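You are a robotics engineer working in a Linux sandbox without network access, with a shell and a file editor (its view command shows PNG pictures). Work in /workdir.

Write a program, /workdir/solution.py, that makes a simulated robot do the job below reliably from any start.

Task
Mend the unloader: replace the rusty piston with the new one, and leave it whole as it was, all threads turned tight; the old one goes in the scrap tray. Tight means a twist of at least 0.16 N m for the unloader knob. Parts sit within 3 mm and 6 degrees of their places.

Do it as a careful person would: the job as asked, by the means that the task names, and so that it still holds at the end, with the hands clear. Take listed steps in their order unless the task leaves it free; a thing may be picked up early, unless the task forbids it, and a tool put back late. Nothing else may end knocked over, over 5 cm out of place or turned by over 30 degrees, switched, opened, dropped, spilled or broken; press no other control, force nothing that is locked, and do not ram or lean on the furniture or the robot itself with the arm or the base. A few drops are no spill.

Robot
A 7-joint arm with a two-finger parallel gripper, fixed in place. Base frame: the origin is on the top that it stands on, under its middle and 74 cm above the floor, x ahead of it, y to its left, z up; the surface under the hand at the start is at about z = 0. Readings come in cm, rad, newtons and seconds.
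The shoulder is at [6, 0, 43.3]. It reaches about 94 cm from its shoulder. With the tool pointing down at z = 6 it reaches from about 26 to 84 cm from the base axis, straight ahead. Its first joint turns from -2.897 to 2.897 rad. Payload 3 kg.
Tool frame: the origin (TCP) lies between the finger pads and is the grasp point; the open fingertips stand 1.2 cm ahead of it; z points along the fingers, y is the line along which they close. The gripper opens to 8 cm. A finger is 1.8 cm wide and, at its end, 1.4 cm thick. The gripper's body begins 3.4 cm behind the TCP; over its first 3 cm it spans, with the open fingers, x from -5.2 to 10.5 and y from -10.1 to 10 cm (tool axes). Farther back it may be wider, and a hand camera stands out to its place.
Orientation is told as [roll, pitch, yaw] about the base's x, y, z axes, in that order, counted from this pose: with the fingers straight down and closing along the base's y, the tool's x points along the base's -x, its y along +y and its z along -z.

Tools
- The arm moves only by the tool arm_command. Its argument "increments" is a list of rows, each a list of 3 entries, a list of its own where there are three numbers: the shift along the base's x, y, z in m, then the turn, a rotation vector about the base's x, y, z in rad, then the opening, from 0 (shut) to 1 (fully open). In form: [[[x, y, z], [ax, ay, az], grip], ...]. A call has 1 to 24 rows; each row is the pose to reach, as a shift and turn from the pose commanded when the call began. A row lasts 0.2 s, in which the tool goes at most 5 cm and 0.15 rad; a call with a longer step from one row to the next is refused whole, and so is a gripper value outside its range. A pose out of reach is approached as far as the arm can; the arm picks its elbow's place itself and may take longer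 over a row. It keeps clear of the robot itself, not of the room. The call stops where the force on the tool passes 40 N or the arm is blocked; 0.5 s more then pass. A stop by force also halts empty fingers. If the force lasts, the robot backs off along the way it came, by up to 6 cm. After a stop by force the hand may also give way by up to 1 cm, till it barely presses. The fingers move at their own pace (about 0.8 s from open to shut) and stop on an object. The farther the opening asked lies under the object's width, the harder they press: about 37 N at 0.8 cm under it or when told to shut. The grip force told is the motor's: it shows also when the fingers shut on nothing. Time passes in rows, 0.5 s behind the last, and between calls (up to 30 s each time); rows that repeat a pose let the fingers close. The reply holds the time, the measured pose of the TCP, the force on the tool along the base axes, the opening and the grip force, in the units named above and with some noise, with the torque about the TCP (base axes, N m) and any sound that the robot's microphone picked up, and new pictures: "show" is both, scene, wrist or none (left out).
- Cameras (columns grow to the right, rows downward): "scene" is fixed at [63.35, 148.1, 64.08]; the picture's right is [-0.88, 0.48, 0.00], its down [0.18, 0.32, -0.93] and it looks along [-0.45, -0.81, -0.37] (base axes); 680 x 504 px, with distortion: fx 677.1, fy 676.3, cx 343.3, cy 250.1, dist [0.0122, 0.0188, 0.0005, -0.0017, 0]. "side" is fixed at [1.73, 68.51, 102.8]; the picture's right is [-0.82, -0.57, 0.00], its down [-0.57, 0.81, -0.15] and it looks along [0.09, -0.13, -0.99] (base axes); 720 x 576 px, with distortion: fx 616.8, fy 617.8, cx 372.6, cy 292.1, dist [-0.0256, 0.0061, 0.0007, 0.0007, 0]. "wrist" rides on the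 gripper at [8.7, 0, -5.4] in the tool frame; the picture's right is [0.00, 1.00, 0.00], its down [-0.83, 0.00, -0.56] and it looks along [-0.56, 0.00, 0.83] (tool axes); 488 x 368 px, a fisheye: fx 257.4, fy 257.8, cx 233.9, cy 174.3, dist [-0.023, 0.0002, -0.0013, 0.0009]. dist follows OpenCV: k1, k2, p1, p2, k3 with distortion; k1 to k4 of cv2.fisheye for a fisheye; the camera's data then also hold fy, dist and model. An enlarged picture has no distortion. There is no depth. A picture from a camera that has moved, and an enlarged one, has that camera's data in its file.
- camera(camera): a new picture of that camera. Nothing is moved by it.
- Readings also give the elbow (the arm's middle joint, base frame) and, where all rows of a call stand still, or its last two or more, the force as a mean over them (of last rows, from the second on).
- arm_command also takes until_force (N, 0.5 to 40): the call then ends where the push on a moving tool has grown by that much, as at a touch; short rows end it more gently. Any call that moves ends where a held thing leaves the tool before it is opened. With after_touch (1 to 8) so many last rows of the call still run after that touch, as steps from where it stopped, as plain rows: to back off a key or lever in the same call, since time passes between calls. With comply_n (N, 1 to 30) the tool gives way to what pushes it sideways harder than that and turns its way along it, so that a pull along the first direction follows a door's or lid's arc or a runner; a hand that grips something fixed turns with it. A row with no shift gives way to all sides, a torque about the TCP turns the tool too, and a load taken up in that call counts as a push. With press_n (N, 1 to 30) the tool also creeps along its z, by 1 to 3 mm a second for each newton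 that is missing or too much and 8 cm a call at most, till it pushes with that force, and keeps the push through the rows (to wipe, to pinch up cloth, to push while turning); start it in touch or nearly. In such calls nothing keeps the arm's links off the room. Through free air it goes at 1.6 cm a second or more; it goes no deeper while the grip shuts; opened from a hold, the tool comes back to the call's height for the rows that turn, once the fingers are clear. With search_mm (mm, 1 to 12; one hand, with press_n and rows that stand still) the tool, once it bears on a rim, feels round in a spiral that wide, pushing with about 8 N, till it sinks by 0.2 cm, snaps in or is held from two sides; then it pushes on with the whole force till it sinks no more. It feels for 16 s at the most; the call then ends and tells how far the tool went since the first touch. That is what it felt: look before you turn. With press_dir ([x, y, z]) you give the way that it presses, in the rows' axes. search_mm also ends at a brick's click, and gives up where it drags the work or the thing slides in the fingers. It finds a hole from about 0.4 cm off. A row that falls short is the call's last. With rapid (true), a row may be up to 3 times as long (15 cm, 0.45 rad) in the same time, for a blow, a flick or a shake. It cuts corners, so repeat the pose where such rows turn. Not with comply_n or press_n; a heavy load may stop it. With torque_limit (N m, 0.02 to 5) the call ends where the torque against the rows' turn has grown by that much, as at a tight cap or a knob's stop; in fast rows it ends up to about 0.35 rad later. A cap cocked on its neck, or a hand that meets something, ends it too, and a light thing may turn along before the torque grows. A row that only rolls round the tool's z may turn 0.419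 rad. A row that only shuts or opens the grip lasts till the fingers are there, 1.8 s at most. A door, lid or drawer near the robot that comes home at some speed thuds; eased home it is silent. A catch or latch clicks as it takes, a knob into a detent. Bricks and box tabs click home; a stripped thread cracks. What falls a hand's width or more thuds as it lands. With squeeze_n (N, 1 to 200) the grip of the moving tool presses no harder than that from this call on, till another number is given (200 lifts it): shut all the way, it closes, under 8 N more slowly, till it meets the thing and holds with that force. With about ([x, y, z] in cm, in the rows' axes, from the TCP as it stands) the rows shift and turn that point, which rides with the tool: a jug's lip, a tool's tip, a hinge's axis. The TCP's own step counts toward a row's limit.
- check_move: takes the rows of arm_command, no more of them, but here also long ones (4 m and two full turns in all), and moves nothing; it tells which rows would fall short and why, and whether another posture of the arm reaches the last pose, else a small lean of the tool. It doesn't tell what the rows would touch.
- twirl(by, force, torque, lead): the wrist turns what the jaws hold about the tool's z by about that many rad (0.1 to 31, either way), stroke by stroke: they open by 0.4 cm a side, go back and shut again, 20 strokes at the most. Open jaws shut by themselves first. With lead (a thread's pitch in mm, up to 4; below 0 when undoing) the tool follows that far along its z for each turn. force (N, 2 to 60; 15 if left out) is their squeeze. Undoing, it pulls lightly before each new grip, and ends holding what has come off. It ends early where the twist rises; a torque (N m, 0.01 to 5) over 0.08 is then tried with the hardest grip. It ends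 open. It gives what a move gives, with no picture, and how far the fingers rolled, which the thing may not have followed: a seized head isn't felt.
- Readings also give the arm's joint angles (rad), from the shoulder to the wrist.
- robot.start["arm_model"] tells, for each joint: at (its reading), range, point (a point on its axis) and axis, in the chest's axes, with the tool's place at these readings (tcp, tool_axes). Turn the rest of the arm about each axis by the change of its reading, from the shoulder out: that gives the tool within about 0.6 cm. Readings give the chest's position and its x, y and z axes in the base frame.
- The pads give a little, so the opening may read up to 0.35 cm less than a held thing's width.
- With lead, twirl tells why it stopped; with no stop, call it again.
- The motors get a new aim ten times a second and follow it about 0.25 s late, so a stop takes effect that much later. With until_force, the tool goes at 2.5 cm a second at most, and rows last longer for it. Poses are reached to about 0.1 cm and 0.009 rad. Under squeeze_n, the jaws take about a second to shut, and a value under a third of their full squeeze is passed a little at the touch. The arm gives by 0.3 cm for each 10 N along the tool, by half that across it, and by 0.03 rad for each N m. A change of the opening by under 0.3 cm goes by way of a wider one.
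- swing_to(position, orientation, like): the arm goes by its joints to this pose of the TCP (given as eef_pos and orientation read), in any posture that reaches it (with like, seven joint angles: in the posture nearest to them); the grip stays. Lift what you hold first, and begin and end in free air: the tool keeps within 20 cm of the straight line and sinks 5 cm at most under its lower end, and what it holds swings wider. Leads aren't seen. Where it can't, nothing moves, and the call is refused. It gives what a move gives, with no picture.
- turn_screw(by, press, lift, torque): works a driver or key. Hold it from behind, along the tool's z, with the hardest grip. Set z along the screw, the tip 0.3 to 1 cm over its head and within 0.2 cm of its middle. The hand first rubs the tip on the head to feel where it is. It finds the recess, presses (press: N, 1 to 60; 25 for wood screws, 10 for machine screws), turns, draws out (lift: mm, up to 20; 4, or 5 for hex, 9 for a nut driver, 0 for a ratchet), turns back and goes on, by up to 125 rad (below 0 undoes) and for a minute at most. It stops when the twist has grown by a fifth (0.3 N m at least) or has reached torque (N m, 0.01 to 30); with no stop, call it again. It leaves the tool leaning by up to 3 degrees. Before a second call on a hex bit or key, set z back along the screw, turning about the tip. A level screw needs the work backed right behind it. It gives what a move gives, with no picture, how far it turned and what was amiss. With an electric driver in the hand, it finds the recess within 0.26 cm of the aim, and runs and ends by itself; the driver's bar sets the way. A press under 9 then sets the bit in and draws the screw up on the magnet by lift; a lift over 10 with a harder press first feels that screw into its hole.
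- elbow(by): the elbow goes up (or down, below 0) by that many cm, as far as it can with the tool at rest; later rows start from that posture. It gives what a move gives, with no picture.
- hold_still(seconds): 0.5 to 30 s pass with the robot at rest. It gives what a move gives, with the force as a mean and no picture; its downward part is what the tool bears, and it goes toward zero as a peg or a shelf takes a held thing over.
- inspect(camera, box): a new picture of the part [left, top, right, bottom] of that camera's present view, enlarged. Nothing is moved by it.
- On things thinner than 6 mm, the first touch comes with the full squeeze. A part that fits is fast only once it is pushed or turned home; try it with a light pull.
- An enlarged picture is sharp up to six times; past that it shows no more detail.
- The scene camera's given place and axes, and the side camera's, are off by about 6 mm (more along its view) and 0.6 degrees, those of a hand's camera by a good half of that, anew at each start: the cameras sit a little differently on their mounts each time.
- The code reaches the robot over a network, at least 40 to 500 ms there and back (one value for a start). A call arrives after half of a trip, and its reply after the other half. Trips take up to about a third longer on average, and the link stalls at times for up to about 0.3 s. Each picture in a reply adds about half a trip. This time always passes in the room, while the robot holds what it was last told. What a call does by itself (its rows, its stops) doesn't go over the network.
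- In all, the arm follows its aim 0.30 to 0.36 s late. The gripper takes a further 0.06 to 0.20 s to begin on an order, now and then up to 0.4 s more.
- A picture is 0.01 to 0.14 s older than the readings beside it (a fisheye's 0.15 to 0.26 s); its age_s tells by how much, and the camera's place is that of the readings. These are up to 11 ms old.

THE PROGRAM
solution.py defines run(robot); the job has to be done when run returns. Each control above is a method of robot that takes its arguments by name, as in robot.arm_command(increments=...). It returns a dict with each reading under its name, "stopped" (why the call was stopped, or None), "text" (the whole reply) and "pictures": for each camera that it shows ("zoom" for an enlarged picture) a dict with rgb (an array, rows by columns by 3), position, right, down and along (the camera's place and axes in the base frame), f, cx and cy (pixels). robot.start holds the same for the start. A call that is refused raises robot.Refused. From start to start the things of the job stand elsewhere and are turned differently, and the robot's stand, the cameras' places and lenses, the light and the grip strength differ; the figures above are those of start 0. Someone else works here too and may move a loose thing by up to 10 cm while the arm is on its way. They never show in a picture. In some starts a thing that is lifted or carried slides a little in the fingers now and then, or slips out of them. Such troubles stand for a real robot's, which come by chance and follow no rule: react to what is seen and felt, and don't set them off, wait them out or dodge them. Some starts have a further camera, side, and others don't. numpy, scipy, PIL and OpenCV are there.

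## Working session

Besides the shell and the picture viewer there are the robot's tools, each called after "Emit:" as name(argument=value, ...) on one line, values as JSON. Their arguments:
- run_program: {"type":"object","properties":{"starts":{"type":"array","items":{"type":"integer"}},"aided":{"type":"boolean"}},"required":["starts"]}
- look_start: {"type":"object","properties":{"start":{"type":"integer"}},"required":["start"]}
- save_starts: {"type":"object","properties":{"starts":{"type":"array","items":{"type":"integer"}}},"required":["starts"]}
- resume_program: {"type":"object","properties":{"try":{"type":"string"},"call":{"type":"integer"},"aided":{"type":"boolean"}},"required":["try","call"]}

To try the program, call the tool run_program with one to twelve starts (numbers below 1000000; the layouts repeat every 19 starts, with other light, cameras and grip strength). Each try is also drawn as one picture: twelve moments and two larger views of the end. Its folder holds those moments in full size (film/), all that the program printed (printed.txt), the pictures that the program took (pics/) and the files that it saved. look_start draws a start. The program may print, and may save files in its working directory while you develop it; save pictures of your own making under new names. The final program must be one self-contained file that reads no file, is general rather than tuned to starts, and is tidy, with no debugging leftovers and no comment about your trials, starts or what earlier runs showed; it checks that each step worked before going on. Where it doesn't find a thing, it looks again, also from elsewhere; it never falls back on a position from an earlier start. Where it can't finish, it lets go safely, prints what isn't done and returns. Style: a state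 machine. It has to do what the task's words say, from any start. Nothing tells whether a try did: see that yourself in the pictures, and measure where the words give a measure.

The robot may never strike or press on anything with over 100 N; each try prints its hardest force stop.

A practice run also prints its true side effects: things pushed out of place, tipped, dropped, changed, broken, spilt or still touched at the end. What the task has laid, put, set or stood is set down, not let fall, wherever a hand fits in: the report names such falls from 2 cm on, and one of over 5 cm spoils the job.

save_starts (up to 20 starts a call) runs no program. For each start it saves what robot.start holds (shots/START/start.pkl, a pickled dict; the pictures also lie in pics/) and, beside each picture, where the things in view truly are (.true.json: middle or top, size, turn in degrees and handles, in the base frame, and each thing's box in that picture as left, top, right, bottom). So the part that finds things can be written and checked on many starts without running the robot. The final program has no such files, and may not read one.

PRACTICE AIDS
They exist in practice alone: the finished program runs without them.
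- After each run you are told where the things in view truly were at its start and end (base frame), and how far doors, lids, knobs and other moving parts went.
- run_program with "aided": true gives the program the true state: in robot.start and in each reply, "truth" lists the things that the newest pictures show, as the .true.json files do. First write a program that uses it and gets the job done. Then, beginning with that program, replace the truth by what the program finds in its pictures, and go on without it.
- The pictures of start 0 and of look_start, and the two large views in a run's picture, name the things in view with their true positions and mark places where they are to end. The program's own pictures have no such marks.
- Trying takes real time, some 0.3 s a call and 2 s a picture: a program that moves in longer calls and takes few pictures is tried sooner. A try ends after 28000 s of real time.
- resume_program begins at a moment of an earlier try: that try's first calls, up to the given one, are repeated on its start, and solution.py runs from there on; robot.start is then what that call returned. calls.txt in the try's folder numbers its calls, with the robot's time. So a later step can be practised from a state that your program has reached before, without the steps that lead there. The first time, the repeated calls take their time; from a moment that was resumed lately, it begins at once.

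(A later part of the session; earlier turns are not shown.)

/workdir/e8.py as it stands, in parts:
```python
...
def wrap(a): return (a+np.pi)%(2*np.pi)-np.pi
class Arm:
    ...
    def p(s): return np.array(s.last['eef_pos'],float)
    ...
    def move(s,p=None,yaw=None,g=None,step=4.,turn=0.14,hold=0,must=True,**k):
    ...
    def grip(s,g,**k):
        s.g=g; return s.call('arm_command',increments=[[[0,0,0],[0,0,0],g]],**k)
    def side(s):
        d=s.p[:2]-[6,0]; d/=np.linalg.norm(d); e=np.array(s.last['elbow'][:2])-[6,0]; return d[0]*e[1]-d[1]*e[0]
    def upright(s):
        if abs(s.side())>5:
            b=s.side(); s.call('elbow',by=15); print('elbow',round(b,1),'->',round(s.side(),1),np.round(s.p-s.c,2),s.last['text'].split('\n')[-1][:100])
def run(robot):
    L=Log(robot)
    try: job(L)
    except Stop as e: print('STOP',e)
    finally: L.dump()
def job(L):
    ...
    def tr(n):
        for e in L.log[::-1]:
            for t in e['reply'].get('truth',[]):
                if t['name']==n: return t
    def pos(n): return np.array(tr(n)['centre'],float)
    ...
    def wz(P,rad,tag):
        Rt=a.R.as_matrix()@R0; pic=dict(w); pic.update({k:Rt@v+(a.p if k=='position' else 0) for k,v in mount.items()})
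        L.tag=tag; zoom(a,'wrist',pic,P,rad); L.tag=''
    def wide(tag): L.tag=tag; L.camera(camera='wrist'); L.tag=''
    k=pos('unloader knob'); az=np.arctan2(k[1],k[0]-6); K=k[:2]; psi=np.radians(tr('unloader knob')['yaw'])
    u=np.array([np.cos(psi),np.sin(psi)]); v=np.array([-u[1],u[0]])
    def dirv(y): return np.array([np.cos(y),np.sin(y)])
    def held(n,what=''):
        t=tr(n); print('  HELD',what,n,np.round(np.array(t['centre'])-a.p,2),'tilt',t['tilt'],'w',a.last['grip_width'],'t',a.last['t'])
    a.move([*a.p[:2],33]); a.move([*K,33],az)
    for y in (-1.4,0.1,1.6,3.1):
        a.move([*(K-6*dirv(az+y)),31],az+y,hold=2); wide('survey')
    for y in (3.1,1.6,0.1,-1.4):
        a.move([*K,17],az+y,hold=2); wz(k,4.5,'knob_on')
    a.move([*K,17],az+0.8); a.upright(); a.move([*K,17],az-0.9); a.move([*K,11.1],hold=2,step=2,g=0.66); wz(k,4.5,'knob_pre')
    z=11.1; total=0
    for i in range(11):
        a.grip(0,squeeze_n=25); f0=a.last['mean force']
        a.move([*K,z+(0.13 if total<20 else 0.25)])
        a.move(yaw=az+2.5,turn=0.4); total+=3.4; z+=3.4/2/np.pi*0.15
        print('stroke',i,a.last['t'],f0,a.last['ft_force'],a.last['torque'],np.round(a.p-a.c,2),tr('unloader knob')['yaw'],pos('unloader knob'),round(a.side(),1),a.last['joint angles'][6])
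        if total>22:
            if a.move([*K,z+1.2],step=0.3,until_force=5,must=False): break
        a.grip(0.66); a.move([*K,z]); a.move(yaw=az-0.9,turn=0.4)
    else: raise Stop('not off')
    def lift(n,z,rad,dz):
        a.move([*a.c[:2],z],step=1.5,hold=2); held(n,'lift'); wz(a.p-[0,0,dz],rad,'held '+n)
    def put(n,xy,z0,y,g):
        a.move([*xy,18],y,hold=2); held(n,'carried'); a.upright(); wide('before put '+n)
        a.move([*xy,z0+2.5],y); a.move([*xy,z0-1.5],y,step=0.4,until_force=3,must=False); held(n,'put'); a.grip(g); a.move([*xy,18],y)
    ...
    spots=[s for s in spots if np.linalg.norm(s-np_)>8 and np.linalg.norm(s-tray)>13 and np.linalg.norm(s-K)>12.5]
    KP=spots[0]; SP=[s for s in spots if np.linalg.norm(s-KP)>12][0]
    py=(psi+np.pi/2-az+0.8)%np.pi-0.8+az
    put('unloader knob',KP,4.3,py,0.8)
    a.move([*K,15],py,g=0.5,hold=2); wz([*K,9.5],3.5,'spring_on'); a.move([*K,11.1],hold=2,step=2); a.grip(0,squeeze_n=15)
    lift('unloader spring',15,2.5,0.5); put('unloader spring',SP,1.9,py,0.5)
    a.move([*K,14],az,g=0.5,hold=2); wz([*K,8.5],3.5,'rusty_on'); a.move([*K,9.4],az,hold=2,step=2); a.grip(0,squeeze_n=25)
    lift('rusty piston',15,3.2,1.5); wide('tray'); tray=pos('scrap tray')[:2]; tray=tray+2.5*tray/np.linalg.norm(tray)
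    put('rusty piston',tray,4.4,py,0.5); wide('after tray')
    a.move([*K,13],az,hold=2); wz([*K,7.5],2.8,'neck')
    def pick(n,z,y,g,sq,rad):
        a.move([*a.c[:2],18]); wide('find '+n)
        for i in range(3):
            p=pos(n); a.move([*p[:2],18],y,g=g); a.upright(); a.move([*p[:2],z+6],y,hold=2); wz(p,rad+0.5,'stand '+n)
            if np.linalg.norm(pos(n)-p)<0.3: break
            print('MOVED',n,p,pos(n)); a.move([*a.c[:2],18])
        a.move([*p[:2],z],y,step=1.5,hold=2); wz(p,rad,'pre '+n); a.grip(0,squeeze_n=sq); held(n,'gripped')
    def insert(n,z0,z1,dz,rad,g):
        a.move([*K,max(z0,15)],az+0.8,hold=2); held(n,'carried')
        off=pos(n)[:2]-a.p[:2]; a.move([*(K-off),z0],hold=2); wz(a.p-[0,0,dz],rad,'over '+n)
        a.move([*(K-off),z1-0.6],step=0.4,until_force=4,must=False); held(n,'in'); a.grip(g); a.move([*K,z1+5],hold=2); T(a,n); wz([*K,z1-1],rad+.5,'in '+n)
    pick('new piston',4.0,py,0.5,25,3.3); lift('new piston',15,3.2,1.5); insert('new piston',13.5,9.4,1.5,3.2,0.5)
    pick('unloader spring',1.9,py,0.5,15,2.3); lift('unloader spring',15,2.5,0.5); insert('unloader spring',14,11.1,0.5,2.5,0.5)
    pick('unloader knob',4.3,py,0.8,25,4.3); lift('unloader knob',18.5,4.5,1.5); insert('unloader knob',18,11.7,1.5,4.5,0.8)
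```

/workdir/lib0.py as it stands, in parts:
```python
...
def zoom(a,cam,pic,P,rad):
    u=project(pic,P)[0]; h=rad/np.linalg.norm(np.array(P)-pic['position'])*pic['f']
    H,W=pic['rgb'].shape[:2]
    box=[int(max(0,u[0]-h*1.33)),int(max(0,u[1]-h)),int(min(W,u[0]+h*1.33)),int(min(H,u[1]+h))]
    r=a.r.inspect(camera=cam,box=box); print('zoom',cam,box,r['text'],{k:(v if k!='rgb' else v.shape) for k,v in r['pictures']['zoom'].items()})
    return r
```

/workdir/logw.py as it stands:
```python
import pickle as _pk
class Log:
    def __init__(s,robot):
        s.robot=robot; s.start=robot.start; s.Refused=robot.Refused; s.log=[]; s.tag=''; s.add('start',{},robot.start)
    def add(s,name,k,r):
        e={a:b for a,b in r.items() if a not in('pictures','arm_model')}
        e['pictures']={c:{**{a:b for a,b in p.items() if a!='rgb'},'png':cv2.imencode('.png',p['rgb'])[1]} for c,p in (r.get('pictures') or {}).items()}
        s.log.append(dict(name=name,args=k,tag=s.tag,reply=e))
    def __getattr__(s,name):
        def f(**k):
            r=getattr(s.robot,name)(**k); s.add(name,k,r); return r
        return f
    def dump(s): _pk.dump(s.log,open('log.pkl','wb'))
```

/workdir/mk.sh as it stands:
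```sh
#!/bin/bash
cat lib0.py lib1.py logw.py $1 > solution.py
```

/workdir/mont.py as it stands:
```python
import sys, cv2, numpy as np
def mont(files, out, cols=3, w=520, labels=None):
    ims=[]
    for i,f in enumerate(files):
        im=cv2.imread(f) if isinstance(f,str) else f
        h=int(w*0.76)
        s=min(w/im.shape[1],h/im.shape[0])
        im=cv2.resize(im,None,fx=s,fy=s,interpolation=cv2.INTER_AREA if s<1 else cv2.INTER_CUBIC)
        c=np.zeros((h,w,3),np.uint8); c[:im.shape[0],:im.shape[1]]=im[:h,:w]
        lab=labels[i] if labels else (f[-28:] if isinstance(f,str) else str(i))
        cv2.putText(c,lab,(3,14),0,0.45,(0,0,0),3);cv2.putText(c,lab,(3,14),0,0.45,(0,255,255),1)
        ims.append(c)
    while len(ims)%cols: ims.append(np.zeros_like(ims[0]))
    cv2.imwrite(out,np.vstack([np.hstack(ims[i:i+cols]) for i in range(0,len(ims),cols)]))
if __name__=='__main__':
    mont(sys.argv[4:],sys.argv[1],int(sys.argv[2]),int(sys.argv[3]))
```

Emit:
run_program(starts=[0,1,6,12], aided=true)

```text
start 0: the program ran to its end; ended at 239 s after 171 calls; force stops 0; side effects: none; picture: runs/011_start0/film.png
truly, at the start (base frame, cm): new piston middle [4.2, 58.8, 2.5], turned -85.0 degrees; unloader knob middle [13.5, 50.2, 9.7], turned -135.0 degrees; scrap top [3.2, 37.1, 0.4], turned -138.0 degrees; unloader leaflet middle [40.2, 25.8, 13.3], turned -135.0 degrees; scrap tray middle [3.2, 37.1, 1.6], turned -138.0 degrees; manifold nut middle [35.4, 65.3, 1.0], turned 90.0 degrees; manifold nut middle [31.1, 69.9, 1.0], turned 65.0 degrees
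truly, at the end (base frame, cm): new piston middle [13.5, 50.2, 7.9], turned -83.0 degrees; unloader knob middle [13.5, 50.2, 10.3], turned -109.0 degrees; rusty piston middle [3.5, 39.6, 2.9], turned -81.0 degrees; scrap top [3.2, 37.1, 0.4], turned -138.0 degrees; scrap tray middle [3.2, 37.1, 1.6], turned -138.0 degrees; manifold nut middle [31.1, 69.9, 1.0], turned 65.0 degrees; manifold nut middle [35.4, 65.3, 1.0], turned 90.0 degrees; water seal middle [39.3, 69.2, 0.5], turned 50.0 degrees; seal housing middle [35.1, 73.9, 0.6], turned 50.0 degrees; unloader leaflet middle [40.2, 25.8, 13.3], turned -135.0 degrees; pump manifold middle [48.5, 66.1, 2.6], turned -132.0 degrees; water seal middle [43.4, 73.3, 0.5], turned 93.0 degrees; seal housing middle [39.2, 78.0, 0.6], turned 93.0 degrees
.06, -0.42, 0.2] [3.1, -1.5, -7.0] [-0.04, 0.03, -0.01] [-0.01 -0.01 -0.11] -104.0 [13.5 50.2  9.8] -4.7 -2.234
stroke 2 66.5 [0.35, -0.36, 0.14] [3.1, -1.8, -3.6] [0.0, 0.01, -0.06] [ 0.04  0.04 -0.09] 92.0 [13.5 50.2  9.9] -4.5 -2.234
stroke 3 78.0 [0.4, -2.74, 1.04] [1.5, -2.9, 3.1] [-0.02, -0.01, -0.03] [-0.01  0.    0.02] -72.0 [13.5 50.2 10. ] -4.6 -2.222
stroke 4 90.3 [0.31, -0.42, 0.2] [0.7, 0.3, -3.5] [-0.04, 0.02, -0.02] [-0.04 -0.06 -0.06] 123.0 [13.5 50.2 10.1] -4.7 -2.222
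stroke 5 102.8 [0.36, -0.61, 0.38] [3.4, -0.9, -3.1] [-0.11, -0.19, -0.08] [ 0.02  0.02 -0.05] -42.0 [13.5 50.2 10.2] -4.8 -2.213
stroke 6 114.7 [1.6, -1.59, 0.52] [3.6, -0.3, -6.6] [0.03, 0.03, -0.05] [ 0.01  0.01 -0.18] 153.0 [13.5 50.2 10.2] -5.3 -2.217
stroke 7 127.2 [0.2, -0.05, 0.13] [-0.1, -2.4, -1.7] [-0.12, -0.02, -0.01] [-0.06  0.    0.  ] -12.0 [13.5 50.2 10.4] -4.9 -2.22
  HELD lift unloader knob [ 0.02  0.   -1.48] tilt 0 w 4.08 t 130.6
  HELD carried unloader knob [-0.01 -0.07 -1.54] tilt 0 w 4.08 t 134.1
  HELD put unloader knob [ 0.01  0.   -1.52] tilt 0 w 4.08 t 137.9
  HELD lift unloader spring [ 0.05 -0.11 -0.35] tilt 0 w 2.05 t 148.2
  HELD carried unloader spring [ 0.13 -0.1  -0.3 ] tilt 0 w 2.05 t 150.3
  HELD put unloader spring [ 0.12 -0.11 -0.33] tilt 0 w 2.05 t 154.4
  HELD lift rusty piston [-0.02  0.   -1.64] tilt 1 w 1.71 t 165.4
  HELD carried rusty piston [ 0.03  0.03 -1.69] tilt 1 w 1.71 t 168.1
  HELD put rusty piston [ 0.02  0.01 -1.64] tilt 1 w 1.71 t 171.7
  HELD gripped new piston [ 0.   -0.06 -1.49] tilt 0 w 1.7 t 186.2
  HELD lift new piston [ 0.01 -0.08 -1.46] tilt 0 w 1.7 t 188.9
  HELD carried new piston [ 0.05 -0.09 -1.48] tilt 0 w 1.7 t 190.8
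  HELD in new piston [ 0.   -0.11 -1.45] tilt 0 w 1.7 t 194.2
      T new piston [13.5, 50.2, 7.9] 0 [5.4, 10.4] -83.0
  HELD gripped unloader spring [ 0.04 -0.01 -0.54] tilt 0 w 2.05 t 205.3
  HELD lift unloader spring [-0.01  0.04 -0.57] tilt 0 w 2.05 t 208.2
  HELD carried unloader spring [-0.01  0.04 -0.54] tilt 0 w 2.05 t 210.4
  HELD in unloader spring [ 0.04  0.01 -0.52] tilt 0 w 2.05 t 214.3
      T unloader spring [13.6, 50.2, 10.6] 0 [9.2, 12.0] -142.0
  HELD gripped unloader knob [ 0.03 -0.09 -1.35] tilt 0 w 4.07 t 225.4
  HELD lift unloader knob [ 0.03 -0.1  -1.41] tilt 0 w 4.07 t 228.4
  HELD carried unloader knob [ 0.08 -0.12 -1.31] tilt 0 w 4.07 t 230.6
  HELD in unloader knob [ 0.06 -0.07 -1.34] tilt 0 w 4.07 t 236.3
      T unloader knob [13.5, 50.2, 10.3] 0 [7.4, 13.2] -109.0

start 1: the program ran to its end; ended at 279 s after 172 calls; force stops 0; side effects: none; picture: runs/011_start1/film.png
truly, at the start (base frame, cm): new piston middle [59.4, 12.6, 2.5], turned 71.0 degrees; unloader knob middle [50.0, 26.0, 9.7], turned 180.0 degrees; scrap top [33.5, 24.0, 0.4], turned 177.0 degrees; scrap tray middle [33.5, 24.0, 1.6], turned 177.0 degrees
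truly, at the end (base frame, cm): new piston middle [50.0, 26.0, 7.9], turned 58.0 degrees; unloader knob middle [50.0, 26.0, 10.3], turned -161.0 degrees; rusty piston middle [35.4, 25.5, 2.9], turned -121.0 degrees; scrap top [33.5, 24.0, 0.4], turned 177.0 degrees; scrap tray middle [33.5, 24.0, 1.6], turned 177.0 degrees; manifold nut middle [76.4, 27.5, 1.0], turned 20.0 degrees; manifold nut middle [76.2, 21.2, 1.0], turned 45.0 degrees; unloader leaflet middle [41.3, -6.8, 13.3], turned -166.0 degrees; water seal middle [81.7, 21.2, 0.5], turned 5.0 degrees; seal housing middle [82.1, 27.5, 0.6], turned 5.0 degrees; pump manifold middle [86.0, 12.5, 2.6], turned -177.0 degrees; water seal middle [87.5, 21.2, 0.5], turned 48.0 degrees; seal housing middle [87.9, 27.5, 0.6], turned 48.0 degrees
 1 63.9 [-0.23, -0.06, 0.07] [-0.5, -0.1, 0.1] [0.01, 0.02, -0.01] [ 0.02 -0.02 -0.07] -151.0 [50.  26.   9.8] -1.7 -2.388
stroke 2 76.5 [0.57, 0.96, 0.35] [0.8, 0.2, -1.8] [-0.01, 0.0, -0.02] [-0.01  0.03 -0.02] 44.0 [50.  26.   9.9] -1.9 -2.377
stroke 3 89.3 [-0.05, 0.04, 0.36] [0.6, -1.0, 0.5] [0.05, 0.03, -0.03] [ 0.    0.   -0.01] -122.0 [50. 26. 10.] -1.8 -2.391
stroke 4 102.0 [0.03, 0.09, 0.09] [-0.4, 0.3, -3.1] [0.04, -0.02, -0.01] [ 0.    0.   -0.04] 73.0 [50.  26.  10.1] -1.8 -2.389
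stroke 5 114.7 [0.15, -0.25, 0.22] [0.6, 0.0, 0.2] [0.01, 0.04, -0.04] [ 0.    0.   -0.03] -92.0 [50.  26.  10.1] -1.6 -2.402
stroke 6 128.1 [-0.21, -0.35, 0.01] [1.2, 0.0, -6.0] [0.02, -0.03, -0.02] [ 0.    0.01 -0.17] 102.0 [50.  26.  10.2] -1.4 -2.412
stroke 7 142.1 [-0.25, -0.52, 0.15] [-0.7, 1.0, -0.6] [-0.01, 0.0, 0.01] [0.   0.01 0.  ] -63.0 [50.  26.  10.5] -1.8 -2.393
  HELD lift unloader knob [ 0.05  0.02 -1.45] tilt 0 w 4.06 t 146.1
  HELD carried unloader knob [ 0.01 -0.09 -1.44] tilt 0 w 4.06 t 150.0
  HELD put unloader knob [-0.02 -0.04 -1.44] tilt 0 w 4.06 t 154.5
  HELD lift unloader spring [-0.03  0.04 -0.44] tilt 0 w 2.07 t 166.7
  HELD carried unloader spring [ 0.    0.12 -0.43] tilt 0 w 2.07 t 169.3
  HELD put unloader spring [ 0.06  0.03 -0.42] tilt 0 w 2.07 t 173.9
  HELD lift rusty piston [ 0.16  0.06 -1.47] tilt 0 w 1.73 t 187.2
  HELD carried rusty piston [ 0.03  0.23 -1.46] tilt 0 w 1.73 t 190.9
  HELD put rusty piston [ 0.06  0.15 -1.44] tilt 0 w 1.73 t 195.4
  HELD gripped new piston [-0.03 -0.02 -1.59] tilt 0 w 1.7 t 213.0
  HELD lift new piston [-0.04  0.02 -1.56] tilt 1 w 1.7 t 216.0
  HELD carried new piston [-0.07  0.03 -1.54] tilt 1 w 1.7 t 218.7
  HELD in new piston [-0.06  0.01 -1.6 ] tilt 1 w 1.7 t 223.9
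      T new piston [50.0, 26.0, 7.9] 0 [5.4, 10.4] 58.0
  HELD gripped unloader spring [ 0.04 -0.09 -0.5 ] tilt 0 w 2.06 t 238.3
  HELD lift unloader spring [ 0.04 -0.13 -0.46] tilt 0 w 2.06 t 241.4
  HELD carried unloader spring [ 0.04 -0.14 -0.53] tilt 0 w 2.06 t 243.9
  HELD in unloader spring [-0.03 -0.17 -0.5 ] tilt 1 w 2.06 t 248.6
      T unloader spring [50.0, 26.0, 10.6] 0 [9.2, 12.0] 166.0
  HELD gripped unloader knob [ 0.    0.13 -1.37] tilt 0 w 4.07 t 262.6
  HELD lift unloader knob [ 0.01  0.11 -1.33] tilt 0 w 4.07 t 265.9
  HELD carried unloader knob [ 0.05  0.11 -1.31] tilt 0 w 4.07 t 268.6
  HELD in unloader knob [ 0.04  0.08 -1.33] tilt 0 w 4.07 t 275.1
      T unloader knob [50.0, 26.0, 10.3] 0 [7.4, 13.2] -161.0

start 6: the program ran to its end; ended at 247 s after 173 calls; force stops 0; side effects: none; picture: runs/011_start6/film.png
truly, at the start (base frame, cm): new piston middle [57.0, -27.6, 2.5], turned 100.0 degrees; unloader knob middle [53.7, -16.9, 9.7], turned 135.0 degrees; scrap top [40.7, -6.7, 0.4], turned 132.0 degrees; scrap tray middle [40.7, -6.7, 1.6], turned 132.0 degrees
truly, at the end (base frame, cm): new piston middle [53.7, -16.9, 7.9], turned 84.0 degrees; unloader knob middle [53.7, -16.9, 10.3], turned 161.0 degrees; rusty piston middle [43.2, -7.1, 2.9], turned -161.0 degrees; scrap top [40.7, -6.7, 0.4], turned 132.0 degrees; scrap tray middle [40.7, -6.7, 1.6], turned 132.0 degrees; unloader leaflet middle [33.1, -30.0, 13.3], turned 150.0 degrees; manifold nut middle [73.5, -34.5, 1.0], turned -25.0 degrees; manifold nut middle [68.9, -38.9, 1.0], turned 0.0 degrees; water seal middle [72.8, -42.8, 0.5], turned -40.0 degrees; seal housing middle [77.5, -38.6, 0.6], turned -40.0 degrees; pump manifold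 middle [69.7, -51.9, 2.6], turned 138.0 degrees; water seal middle [76.9, -46.9, 0.5], turned 3.0 degrees; seal housing middle [81.6, -42.7, 0.6], turned 3.0 degrees

stroke 2 69.7 [-0.03, 0.08, 0.1] [2.8, -0.8, -2.0] [0.05, 0.05, -0.05] [ 0.07 -0.08 -0.05] 0.0 [ 53.7 -16.9   9.9] 0.3 -2.52
stroke 3 82.2 [-0.36, 0.33, 0.24] [2.1, -3.0, -1.3] [0.02, 0.07, 0.0] [ 0.06 -0.07 -0.03] -164.0 [ 53.7 -16.9  10. ] 0.7 -2.536
stroke 4 93.1 [0.62, 0.06, -0.05] [2.0, -2.1, -0.2] [0.02, 0.03, -0.04] [ 0.05 -0.05 -0.02] 31.0 [ 53.7 -16.9  10.1] 0.7 -2.55
stroke 5 104.2 [0.04, 0.01, 0.15] [0.6, -4.8, -4.4] [0.06, 0.04, -0.04] [ 0.08 -0.07 -0.05] -133.0 [ 53.7 -16.9  10.2] 0.8 -2.553
stroke 6 116.7 [-0.04, -0.04, 0.3] [2.4, -1.5, -8.0] [0.01, 0.02, -0.01] [ 0.06 -0.08 -0.17] 63.0 [ 53.7 -16.9  10.2] 1.0 -2.557
stroke 7 129.5 [1.44, 1.0, -0.14] [0.6, -2.0, 3.1] [-0.12, -0.07, -0.02] [-0.03  0.02  0.13] -102.0 [ 53.6 -16.7  10.6] 0.7 -2.532
  HELD lift unloader knob [-0.05  0.13 -1.47] tilt 1 w 3.96 t 133.0
  HELD carried unloader knob [ 0.09  0.1  -1.47] tilt 1 w 3.96 t 136.3
  HELD put unloader knob [ 0.09  0.12 -1.44] tilt 0 w 3.96 t 140.2
  HELD lift unloader spring [ 0.1   0.06 -0.4 ] tilt 0 w 2.03 t 150.5
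  HELD carried unloader spring [ 0.08  0.07 -0.41] tilt 0 w 2.03 t 152.6
  HELD put unloader spring [ 0.03  0.05 -0.43] tilt 0 w 2.03 t 156.7
  HELD lift rusty piston [ 0.14  0.   -1.51] tilt 0 w 1.73 t 168.1
  HELD carried rusty piston [ 0.1   0.08 -1.48] tilt 1 w 1.73 t 171.4
  HELD put rusty piston [ 0.02  0.02 -1.51] tilt 0 w 1.73 t 175.2
elbow 5.6 -> 1.4 [-0.1   0.03 -0.01] chest axes: [[1.0, 0.0, 0.0], [0.0, 1.0, 0.0], [0.0, 0.0, 1.0]]
  HELD gripped new piston [-0.1  -0.15 -1.69] tilt 1 w 1.73 t 191.9
  HELD lift new piston [-0.11 -0.06 -1.7 ] tilt 1 w 1.73 t 194.6
  HELD carried new piston [-0.07 -0.04 -1.68] tilt 2 w 1.73 t 196.5
  HELD in new piston [-0.12 -0.09 -1.67] tilt 1 w 1.73 t 200.9
      T new piston [53.8, -16.9, 7.9] 0 [5.4, 10.4] 84.0
  HELD gripped unloader spring [ 0.    0.   -0.63] tilt 0 w 2.07 t 212.4
  HELD lift unloader spring [-0.06 -0.06 -0.65] tilt 0 w 2.07 t 215.3
  HELD carried unloader spring [-0.06 -0.01 -0.59] tilt 0 w 2.07 t 217.4
  HELD in unloader spring [-0.04 -0.04 -0.63] tilt 0 w 2.07 t 221.4
      T unloader spring [53.7, -16.9, 10.6] 0 [9.2, 12.0] 116.0
  HELD gripped unloader knob [ 0.   -0.03 -1.42] tilt 0 w 3.93 t 233.0
  HELD lift unloader knob [ 0.02  0.01 -1.41] tilt 0 w 3.93 t 236.1
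  HELD carried unloader knob [ 0.01  0.03 -1.37] tilt 0 w 3.93 t 238.4
  HELD in unloader knob [-0.02  0.05 -1.38] tilt 0 w 3.93 t 244.3
      T unloader knob [53.7, -16.9, 10.3] 0 [7.4, 13.2] 161.0

start 12: the program ran to its end; ended at 227 s after 114 calls; force stops 0; side effects: ul worn is still touched; picture: runs/011_start12/film.png
truly, at the start (base frame, cm): new piston middle [54.9, 5.6, 2.5], turned 65.0 degrees; unloader knob middle [40.0, 16.0, 9.7], turned 180.0 degrees; scrap top [23.5, 14.0, 0.4], turned 177.0 degrees; manifold nut middle [66.4, 17.5, 1.0], turned 20.0 degrees; manifold nut middle [66.2, 11.2, 1.0], turned 45.0 degrees; unloader leaflet middle [39.5, -11.5, 13.3], turned 172.0 degrees; seal housing middle [72.1, 17.5, 0.6], turned 5.0 degrees; water seal middle [71.7, 11.2, 0.5], turned 5.0 degrees; scrap tray middle [23.5, 14.0, 1.6], turned 177.0 degrees; pump manifold middle [76.0, 2.5, 2.6], turned -177.0 degrees; seal housing middle [77.9, 17.5, 0.6], turned 48.0 degrees; water seal middle [77.5, 11.2, 0.5], turned 48.0 degrees
truly, at the end (base frame, cm): new piston middle [54.9, 5.6, 2.5], turned 65.0 degrees; unloader spring middle [35.1, 29.0, 1.4], turned -180.0 degrees; unloader knob middle [50.1, 29.0, 2.9], turned -136.0 degrees; rusty piston middle [26.0, 15.6, 16.5], turned -117.0 degrees; scrap top [23.5, 14.0, 0.4], turned 177.0 degrees; scrap tray middle [23.5, 14.0, 1.6], turned 177.0 degrees; unloader leaflet middle [39.5, -11.5, 13.3], turned 172.0 degrees; manifold nut middle [66.2, 11.2, 1.0], turned 45.0 degrees; manifold nut middle [66.4, 17.5, 1.0], turned 20.0 degrees
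elbow 8.4 -> 5.9 [0.01 0.   0.  ] chest axes: [[1.0, 0.0, 0.0], [0.0, 1.0, 0.0], [0.0, 0.0, 1.0]]
stroke 0 58.5 [-0.25, 1.54, 0.38] [4.6, -0.4, -4.5] [-0.03, 0.1, -0.03] [ 0.09 -0.01 -0.08] 15.0 [40.  16.   9.7] 4.0 -2.976
stroke 1 74.6 [0.97, -1.44, 0.06] [0.1, -0.1, -3.0] [0.03, 0.0, -0.03] [ 0.    0.   -0.08] -150.0 [40.  16.   9.8] 4.0 -2.971
stroke 2 90.1 [-0.27, -0.23, 0.16] [-1.9, -1.3, -1.0] [-0.03, 0.01, -0.04] [ 0.04  0.03 -0.05] 45.0 [40.  16.   9.9] 4.3 -2.965
stroke 3 105.1 [0.21, -1.1, 0.09] [-0.4, -0.5, 0.1] [0.02, -0.02, -0.02] [-0.01  0.    0.01] -120.0 [40. 16. 10.] 4.6 -2.972
stroke 4 120.9 [0.24, 0.55, 0.31] [-5.9, 0.5, 0.7] [0.01, -0.01, 0.01] [-0.07  0.01 -0.1 ] 75.0 [40.  16.  10.1] 4.5 -2.972
stroke 5 136.3 [-0.14, -0.09, 0.55] [-1.6, -0.4, -4.2] [0.02, -0.01, -0.05] [-0.03  0.02 -0.01] -89.0 [40.  16.  10.2] 4.1 -2.974
stroke 6 151.0 [-0.27, 0.14, 0.03] [-5.4, 0.5, -3.9] [0.03, -0.05, 0.0] [-0.1   0.02 -0.19] 105.0 [40.  16.  10.2] 4.1 -2.971
stroke 7 168.2 [-0.13, -0.05, 0.21] [-1.0, 0.0, -1.2] [0.04, 0.0, 0.03] [ 0.09 -0.01  0.07] -59.0 [40.1 16.  10.6] 4.5 -2.953
  HELD lift unloader knob [ 0.01 -0.01 -1.44] tilt 0 w 3.96 t 172.7
  HELD carried unloader knob [ 0.   -0.07 -1.46] tilt 0 w 3.93 t 177.1
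elbow 8.8 -> 6.9 [ 0.2   0.05 -0.06] chest axes: [[1.0, 0.0, 0.0], [0.0, 1.0, 0.0], [0.0, 0.0, 1.0]]
  HELD put unloader knob [ 0.05 -0.02 -1.43] tilt 0 w 3.93 t 184.1
  HELD lift unloader spring [ 0.03  0.07 -0.48] tilt 0 w 2.06 t 197.6
  HELD carried unloader spring [-0.01  0.03 -0.41] tilt 0 w 2.06 t 200.7
  HELD put unloader spring [-0.04  0.06 -0.4 ] tilt 0 w 2.06 t 206.1
  HELD lift rusty piston [ 0.26  0.09 -1.53] tilt 1 w 1.72 t 220.9
STOP t: 226.7
eef_pos: [25.97, 15.41, 18.07]
orientation: [0.002, 0.004, 1.532]
ft_force: [-0.4, 0.4, -0.8]
torque: [-0.02, -0.02, 0.02]
grip_width: 1.72
grip_force: 22.6
joint angles: [2.726, 0.709, -1.552, 3.03, 1.456, 0.716, -1.775]
elbow: [-9.44, 15.93, 67.27]
out of reach, approached as far as the arm can: row 9 (row 9: joint 4 at its end (1 is at the shoulder); short by 0.5 cm and 0.035 rad)
joints allow a turn about the tool's z of: [0.0, -1.745]
chest position: [0.01, 0.0, 43.29]
chest axes: [[1.0, 0.0, 0.0], [0.0, 1.0, 0.0], [0.0, 0.0, 1.0]]
```

```bash
cd /workdir; for d in $(ls -d runs/011*); do echo $d; cut -c1-200 $d/printed.txt | head -14; done
```

```text
runs/011_start0
stroke 0 44.1 [1.73, -3.39, 1.21] [3.8, -2.2, 0.1] [-0.01, 0.03, 0.01] [0.07 0.07 0.03] 60.0 [13.5 50.2  9.7] -4.5 -2.244
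stroke 1 54.9 [-0.06, -0.42, 0.2] [3.1, -1.5, -7.0] [-0.04, 0.03, -0.01] [-0.01 -0.01 -0.11] -104.0 [13.5 50.2  9.8] -4.7 -2.234
stroke 2 66.5 [0.35, -0.36, 0.14] [3.1, -1.8, -3.6] [0.0, 0.01, -0.06] [ 0.04  0.04 -0.09] 92.0 [13.5 50.2  9.9] -4.5 -2.234
stroke 3 78.0 [0.4, -2.74, 1.04] [1.5, -2.9, 3.1] [-0.02, -0.01, -0.03] [-0.01  0.    0.02] -72.0 [13.5 50.2 10. ] -4.6 -2.222
stroke 4 90.3 [0.31, -0.42, 0.2] [0.7, 0.3, -3.5] [-0.04, 0.02, -0.02] [-0.04 -0.06 -0.06] 123.0 [13.5 50.2 10.1] -4.7 -2.222
stroke 5 102.8 [0.36, -0.61, 0.38] [3.4, -0.9, -3.1] [-0.11, -0.19, -0.08] [ 0.02  0.02 -0.05] -42.0 [13.5 50.2 10.2] -4.8 -2.213
stroke 6 114.7 [1.6, -1.59, 0.52] [3.6, -0.3, -6.6] [0.03, 0.03, -0.05] [ 0.01  0.01 -0.18] 153.0 [13.5 50.2 10.2] -5.3 -2.217
stroke 7 127.2 [0.2, -0.05, 0.13] [-0.1, -2.4, -1.7] [-0.12, -0.02, -0.01] [-0.06  0.    0.  ] -12.0 [13.5 50.2 10.4] -4.9 -2.22
  HELD lift unloader knob [ 0.02  0.   -1.48] tilt 0 w 4.08 t 130.6
  HELD carried unloader knob [-0.01 -0.07 -1.54] tilt 0 w 4.08 t 134.1
  HELD put unloader knob [ 0.01  0.   -1.52] tilt 0 w 4.08 t 137.9
  HELD lift unloader spring [ 0.05 -0.11 -0.35] tilt 0 w 2.05 t 148.2
  HELD carried unloader spring [ 0.13 -0.1  -0.3 ] tilt 0 w 2.05 t 150.3
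  HELD put unloader spring [ 0.12 -0.11 -0.33] tilt 0 w 2.05 t 154.4
runs/011_start1
elbow 7.8 -> 4.8 [-0.04  0.06  0.01] chest axes: [[1.0, 0.0, 0.0], [0.0, 1.0, 0.0], [0.0, 0.0, 1.0]]
stroke 0 51.2 [0.94, 1.06, -0.01] [0.0, 0.4, -1.1] [0.03, 0.02, -0.05] [-0.04  0.01 -0.04] 14.0 [50.  26.   9.7] -2.1 -2.374
stroke 1 63.9 [-0.23, -0.06, 0.07] [-0.5, -0.1, 0.1] [0.01, 0.02, -0.01] [ 0.02 -0.02 -0.07] -151.0 [50.  26.   9.8] -1.7 -2.388
stroke 2 76.5 [0.57, 0.96, 0.35] [0.8, 0.2, -1.8] [-0.01, 0.0, -0.02] [-0.01  0.03 -0.02] 44.0 [50.  26.   9.9] -1.9 -2.377
stroke 3 89.3 [-0.05, 0.04, 0.36] [0.6, -1.0, 0.5] [0.05, 0.03, -0.03] [ 0.    0.   -0.01] -122.0 [50. 26. 10.] -1.8 -2.391
stroke 4 102.0 [0.03, 0.09, 0.09] [-0.4, 0.3, -3.1] [0.04, -0.02, -0.01] [ 0.    0.   -0.04] 73.0 [50.  26.  10.1] -1.8 -2.389
stroke 5 114.7 [0.15, -0.25, 0.22] [0.6, 0.0, 0.2] [0.01, 0.04, -0.04] [ 0.    0.   -0.03] -92.0 [50.  26.  10.1] -1.6 -2.402
stroke 6 128.1 [-0.21, -0.35, 0.01] [1.2, 0.0, -6.0] [0.02, -0.03, -0.02] [ 0.    0.01 -0.17] 102.0 [50.  26.  10.2] -1.4 -2.412
stroke 7 142.1 [-0.25, -0.52, 0.15] [-0.7, 1.0, -0.6] [-0.01, 0.0, 0.01] [0.   0.01 0.  ] -63.0 [50.  26.  10.5] -1.8 -2.393
  HELD lift unloader knob [ 0.05  0.02 -1.45] tilt 0 w 4.06 t 146.1
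  HELD carried unloader knob [ 0.01 -0.09 -1.44] tilt 0 w 4.06 t 150.0
  HELD put unloader knob [-0.02 -0.04 -1.44] tilt 0 w 4.06 t 154.5
  HELD lift unloader spring [-0.03  0.04 -0.44] tilt 0 w 2.07 t 166.7
  HELD carried unloader spring [ 0.    0.12 -0.43] tilt 0 w 2.07 t 169.3
runs/011_start12
elbow 8.4 -> 5.9 [0.01 0.   0.  ] chest axes: [[1.0, 0.0, 0.0], [0.0, 1.0, 0.0], [0.0, 0.0, 1.0]]
stroke 0 58.5 [-0.25, 1.54, 0.38] [4.6, -0.4, -4.5] [-0.03, 0.1, -0.03] [ 0.09 -0.01 -0.08] 15.0 [40.  16.   9.7] 4.0 -2.976
stroke 1 74.6 [0.97, -1.44, 0.06] [0.1, -0.1, -3.0] [0.03, 0.0, -0.03] [ 0.    0.   -0.08] -150.0 [40.  16.   9.8] 4.0 -2.971
stroke 2 90.1 [-0.27, -0.23, 0.16] [-1.9, -1.3, -1.0] [-0.03, 0.01, -0.04] [ 0.04  0.03 -0.05] 45.0 [40.  16.   9.9] 4.3 -2.965
stroke 3 105.1 [0.21, -1.1, 0.09] [-0.4, -0.5, 0.1] [0.02, -0.02, -0.02] [-0.01  0.    0.01] -120.0 [40. 16. 10.] 4.6 -2.972
stroke 4 120.9 [0.24, 0.55, 0.31] [-5.9, 0.5, 0.7] [0.01, -0.01, 0.01] [-0.07  0.01 -0.1 ] 75.0 [40.  16.  10.1] 4.5 -2.972
stroke 5 136.3 [-0.14, -0.09, 0.55] [-1.6, -0.4, -4.2] [0.02, -0.01, -0.05] [-0.03  0.02 -0.01] -89.0 [40.  16.  10.2] 4.1 -2.974
stroke 6 151.0 [-0.27, 0.14, 0.03] [-5.4, 0.5, -3.9] [0.03, -0.05, 0.0] [-0.1   0.02 -0.19] 105.0 [40.  16.  10.2] 4.1 -2.971
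stroke 7 168.2 [-0.13, -0.05, 0.21] [-1.0, 0.0, -1.2] [0.04, 0.0, 0.03] [ 0.09 -0.01  0.07] -59.0 [40.1 16.  10.6] 4.5 -2.953
  HELD lift unloader knob [ 0.01 -0.01 -1.44] tilt 0 w 3.96 t 172.7
  HELD carried unloader knob [ 0.   -0.07 -1.46] tilt 0 w 3.93 t 177.1
elbow 8.8 -> 6.9 [ 0.2   0.05 -0.06] chest axes: [[1.0, 0.0, 0.0], [0.0, 1.0, 0.0], [0.0, 0.0, 1.0]]
  HELD put unloader knob [ 0.05 -0.02 -1.43] tilt 0 w 3.93 t 184.1
  HELD lift unloader spring [ 0.03  0.07 -0.48] tilt 0 w 2.06 t 197.6
runs/011_start6
elbow 9.1 -> 6.8 [ 0.03  0.   -0.02] chest axes: [[1.0, 0.0, 0.0], [0.0, 1.0, 0.0], [0.0, 0.0, 1.0]]
stroke 0 46.5 [0.06, 0.11, -0.15] [2.4, -2.7, 0.8] [0.02, 0.06, -0.05] [ 0.06 -0.05  0.04] -30.0 [ 53.7 -16.9   9.7] 0.6 -2.543
stroke 1 57.3 [1.33, 0.45, 0.0] [2.8, -2.6, -4.0] [0.05, 0.06, -0.06] [ 0.08 -0.1  -0.05] 166.0 [ 53.7 -16.9   9.8] 0.5 -2.529
stroke 2 69.7 [-0.03, 0.08, 0.1] [2.8, -0.8, -2.0] [0.05, 0.05, -0.05] [ 0.07 -0.08 -0.05] 0.0 [ 53.7 -16.9   9.9] 0.3 -2.52
stroke 3 82.2 [-0.36, 0.33, 0.24] [2.1, -3.0, -1.3] [0.02, 0.07, 0.0] [ 0.06 -0.07 -0.03] -164.0 [ 53.7 -16.9  10. ] 0.7 -2.536
stroke 4 93.1 [0.62, 0.06, -0.05] [2.0, -2.1, -0.2] [0.02, 0.03, -0.04] [ 0.05 -0.05 -0.02] 31.0 [ 53.7 -16.9  10.1] 0.7 -2.55
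stroke 5 104.2 [0.04, 0.01, 0.15] [0.6, -4.8, -4.4] [0.06, 0.04, -0.04] [ 0.08 -0.07 -0.05] -133.0 [ 53.7 -16.9  10.2] 0.8 -2.553
stroke 6 116.7 [-0.04, -0.04, 0.3] [2.4, -1.5, -8.0] [0.01, 0.02, -0.01] [ 0.06 -0.08 -0.17] 63.0 [ 53.7 -16.9  10.2] 1.0 -2.557
stroke 7 129.5 [1.44, 1.0, -0.14] [0.6, -2.0, 3.1] [-0.12, -0.07, -0.02] [-0.03  0.02  0.13] -102.0 [ 53.6 -16.7  10.6] 0.7 -2.532
  HELD lift unloader knob [-0.05  0.13 -1.47] tilt 1 w 3.96 t 133.0
  HELD carried unloader knob [ 0.09  0.1  -1.47] tilt 1 w 3.96 t 136.3
  HELD put unloader knob [ 0.09  0.12 -1.44] tilt 0 w 3.96 t 140.2
  HELD lift unloader spring [ 0.1   0.06 -0.4 ] tilt 0 w 2.03 t 150.5
  HELD carried unloader spring [ 0.08  0.07 -0.41] tilt 0 w 2.03 t 152.6
```

```bash
cd /workdir; cat > dl.py <<'E'
import pickle,cv2,numpy as np,glob
def load(d):
    L=pickle.load(open(d+'/log.pkl','rb')); last=None; seen={}
    for i,e in enumerate(L):
        r=e['reply']; e['i']=i
        if 'eef_pos' in r: last=r
        e['state']=last
        for t in r.get('truth',[]): seen[t['name']]=t
        e['truth']=dict(seen)
    return L
def pic(e,cam=None):
    P=e['reply']['pictures']; p=dict(P[cam or next(iter(P))]); p['rgb']=cv2.imdecode(p.pop('png'),1); return p
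def tagged(L,tag): return [e for e in L if e['tag'].startswith(tag) and e['reply']['pictures']]
E
python3 - <<'E'
from dl import *
from mont import mont
ims=[];labs=[]
for s in (0,1,6,12):
    L=load(f'runs/011_start{s}'); prev=None
    for e in L:
        t=e['truth'].get('unloader leaflet')
        if t and (t['centre'],t['yaw'])!=prev: prev=(t['centre'],t['yaw']); print(s,e['i'],prev,e['state']['eef_pos'],e['state']['orientation'][2])
    for e in tagged(L,'survey'): ims.append(pic(e)['rgb'][...,::-1]); labs.append(f'{s} {e["i"]}')
mont(ims,'v/a.png',4,488,labs)
E
```

```text
0 0 ([40.2, 25.8, 13.3], -135.0) [21.58, 43.12, 32.59] 0.0
1 2 ([41.2, -6.5, 13.3], -165.0) [50.09, 25.92, 33.05] 0.536
1 127 ([41.3, -6.6, 13.3], -166.0) [59.49, 12.66, 4.13] 1.572
1 129 ([41.3, -6.8, 13.3], -166.0) [59.43, 12.52, 4.09] 1.574
6 2 ([33.2, -29.8, 13.3], 150.0) [53.61, -16.9, 32.98] -0.338
6 128 ([33.2, -29.9, 13.3], 150.0) [57.1, -27.51, 4.23] 0.792
6 131 ([33.1, -30.0, 13.3], 150.0) [56.91, -27.54, 15.0] 0.793
12 0 ([39.5, -11.5, 13.3], 172.0) [50.47, 16.83, 32.48] 0.0
```

View /workdir/v/a.png

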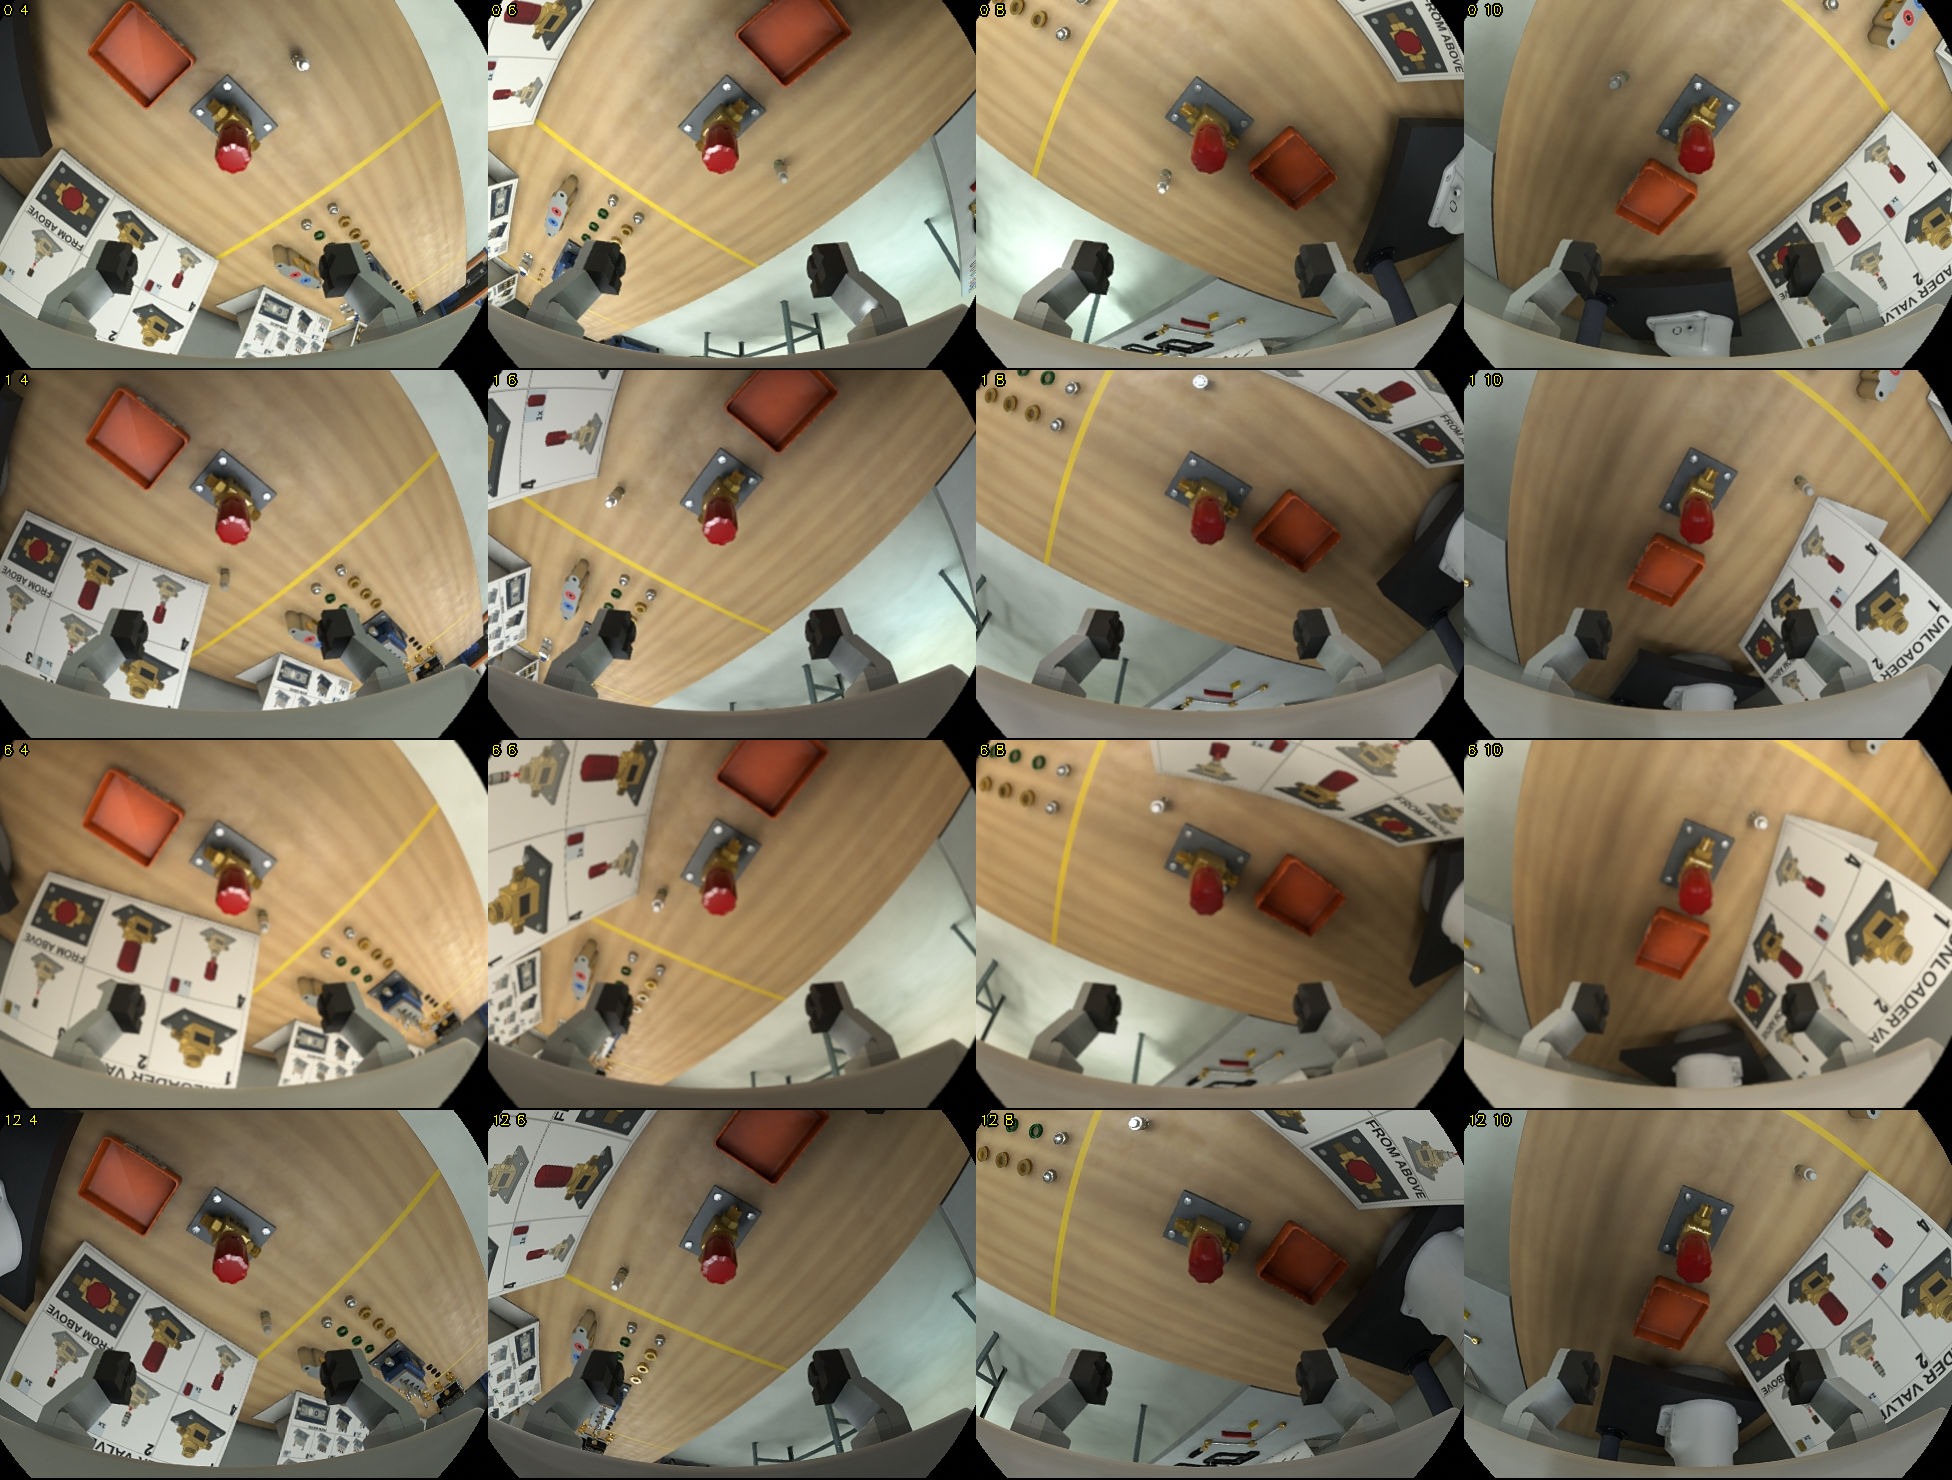

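```bash
cd /workdir; python3 - <<'E'
s=open('e8.py').read()
s=s.replace("""    put('rusty piston',tray,4.4,py,0.5); wide('after tray')
""","""    top=min(15,22.6-np.sqrt(max(0,21.3**2-(np.linalg.norm(tray-[6,0])-8.8)**2))) if np.linalg.norm(tray-[6,0])<30 else 15
    mid=(tray+K)/2
    a.move([*mid,15]); a.move([*mid,top]); a.move([*tray,top],hold=2); held('rusty piston','carried'); wide('before put rusty')
    a.move([*tray,6.5]); a.move([*tray,3],step=0.4,until_force=3,must=False); held('rusty piston','put'); a.grip(0.4); a.move([*tray,top],hold=2); wz([*tray,3],3.5,'stand rusty piston'); a.move([*mid,top]); a.move([*mid,15]); wide('after tray')
""")
s=s.replace("    pick('new piston',4.0,py,","""    ly=np.radians(tr('unloader leaflet')['yaw']); d=pos('new piston')[:2]-pos('unloader leaflet')[:2]
    ny=py if -d@dirv(ly+np.pi/2)>22 else az+wrap(ly+np.pi/2-az)
    if ny<az-1.75: ny+=2*np.pi
    pick('new piston',4.0,ny,""")
s=s.replace("    a.move([*a.p[:2],33]); a.move([*K,33],az)\n","""    sc=L.start['pictures']['scene']; L.tag='scene zoom'; zoom(a,'scene',sc,[*K,3],17); L.tag=''
    a.move([*a.p[:2],33]); a.move([*K,33],az)
""")
s=s.replace("hold=2); wide('survey')","hold=2); wide('survey'); wz(pos('new piston')+[2,3,0],11,'tile')")
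s=s.replace("""        print('stroke',i,""","""        if i>6: print('stroke',i,""")
s=s.replace("""t=tr(n); print('  HELD',what,n,np.round(np.array(t['centre'])-a.p,2),'tilt',t['tilt'],'w',a.last['grip_width'],'t',a.last['t'])""","""t=tr(n); d=np.array(t['centre'])-a.p
        if np.hypot(*d[:2])>0.25 or t['tilt']>2 or abs(d[2]+(0.5 if 'spring' in n else 1.5))>0.25: print('  HELD',what,n,np.round(d,2),'tilt',t['tilt'],'w',a.last['grip_width'],'t',a.last['t'])""")
s=s.replace("print('elbow',round(b,1),'->',round(s.side(),1),np.round(s.p-s.c,2),s.last['text'].split('\\n')[-1][:100])","")
s=s.replace("except Stop as e: print('STOP',e)","except Stop as e: print('STOP',str(e).replace('\\n',' | ')); L.camera(camera='wrist'); L.hold_still(seconds=3); L.camera(camera='wrist')")
open('e8.py','w').write(s)
E
./mk.sh e8.py
```

```text
(no output)
```

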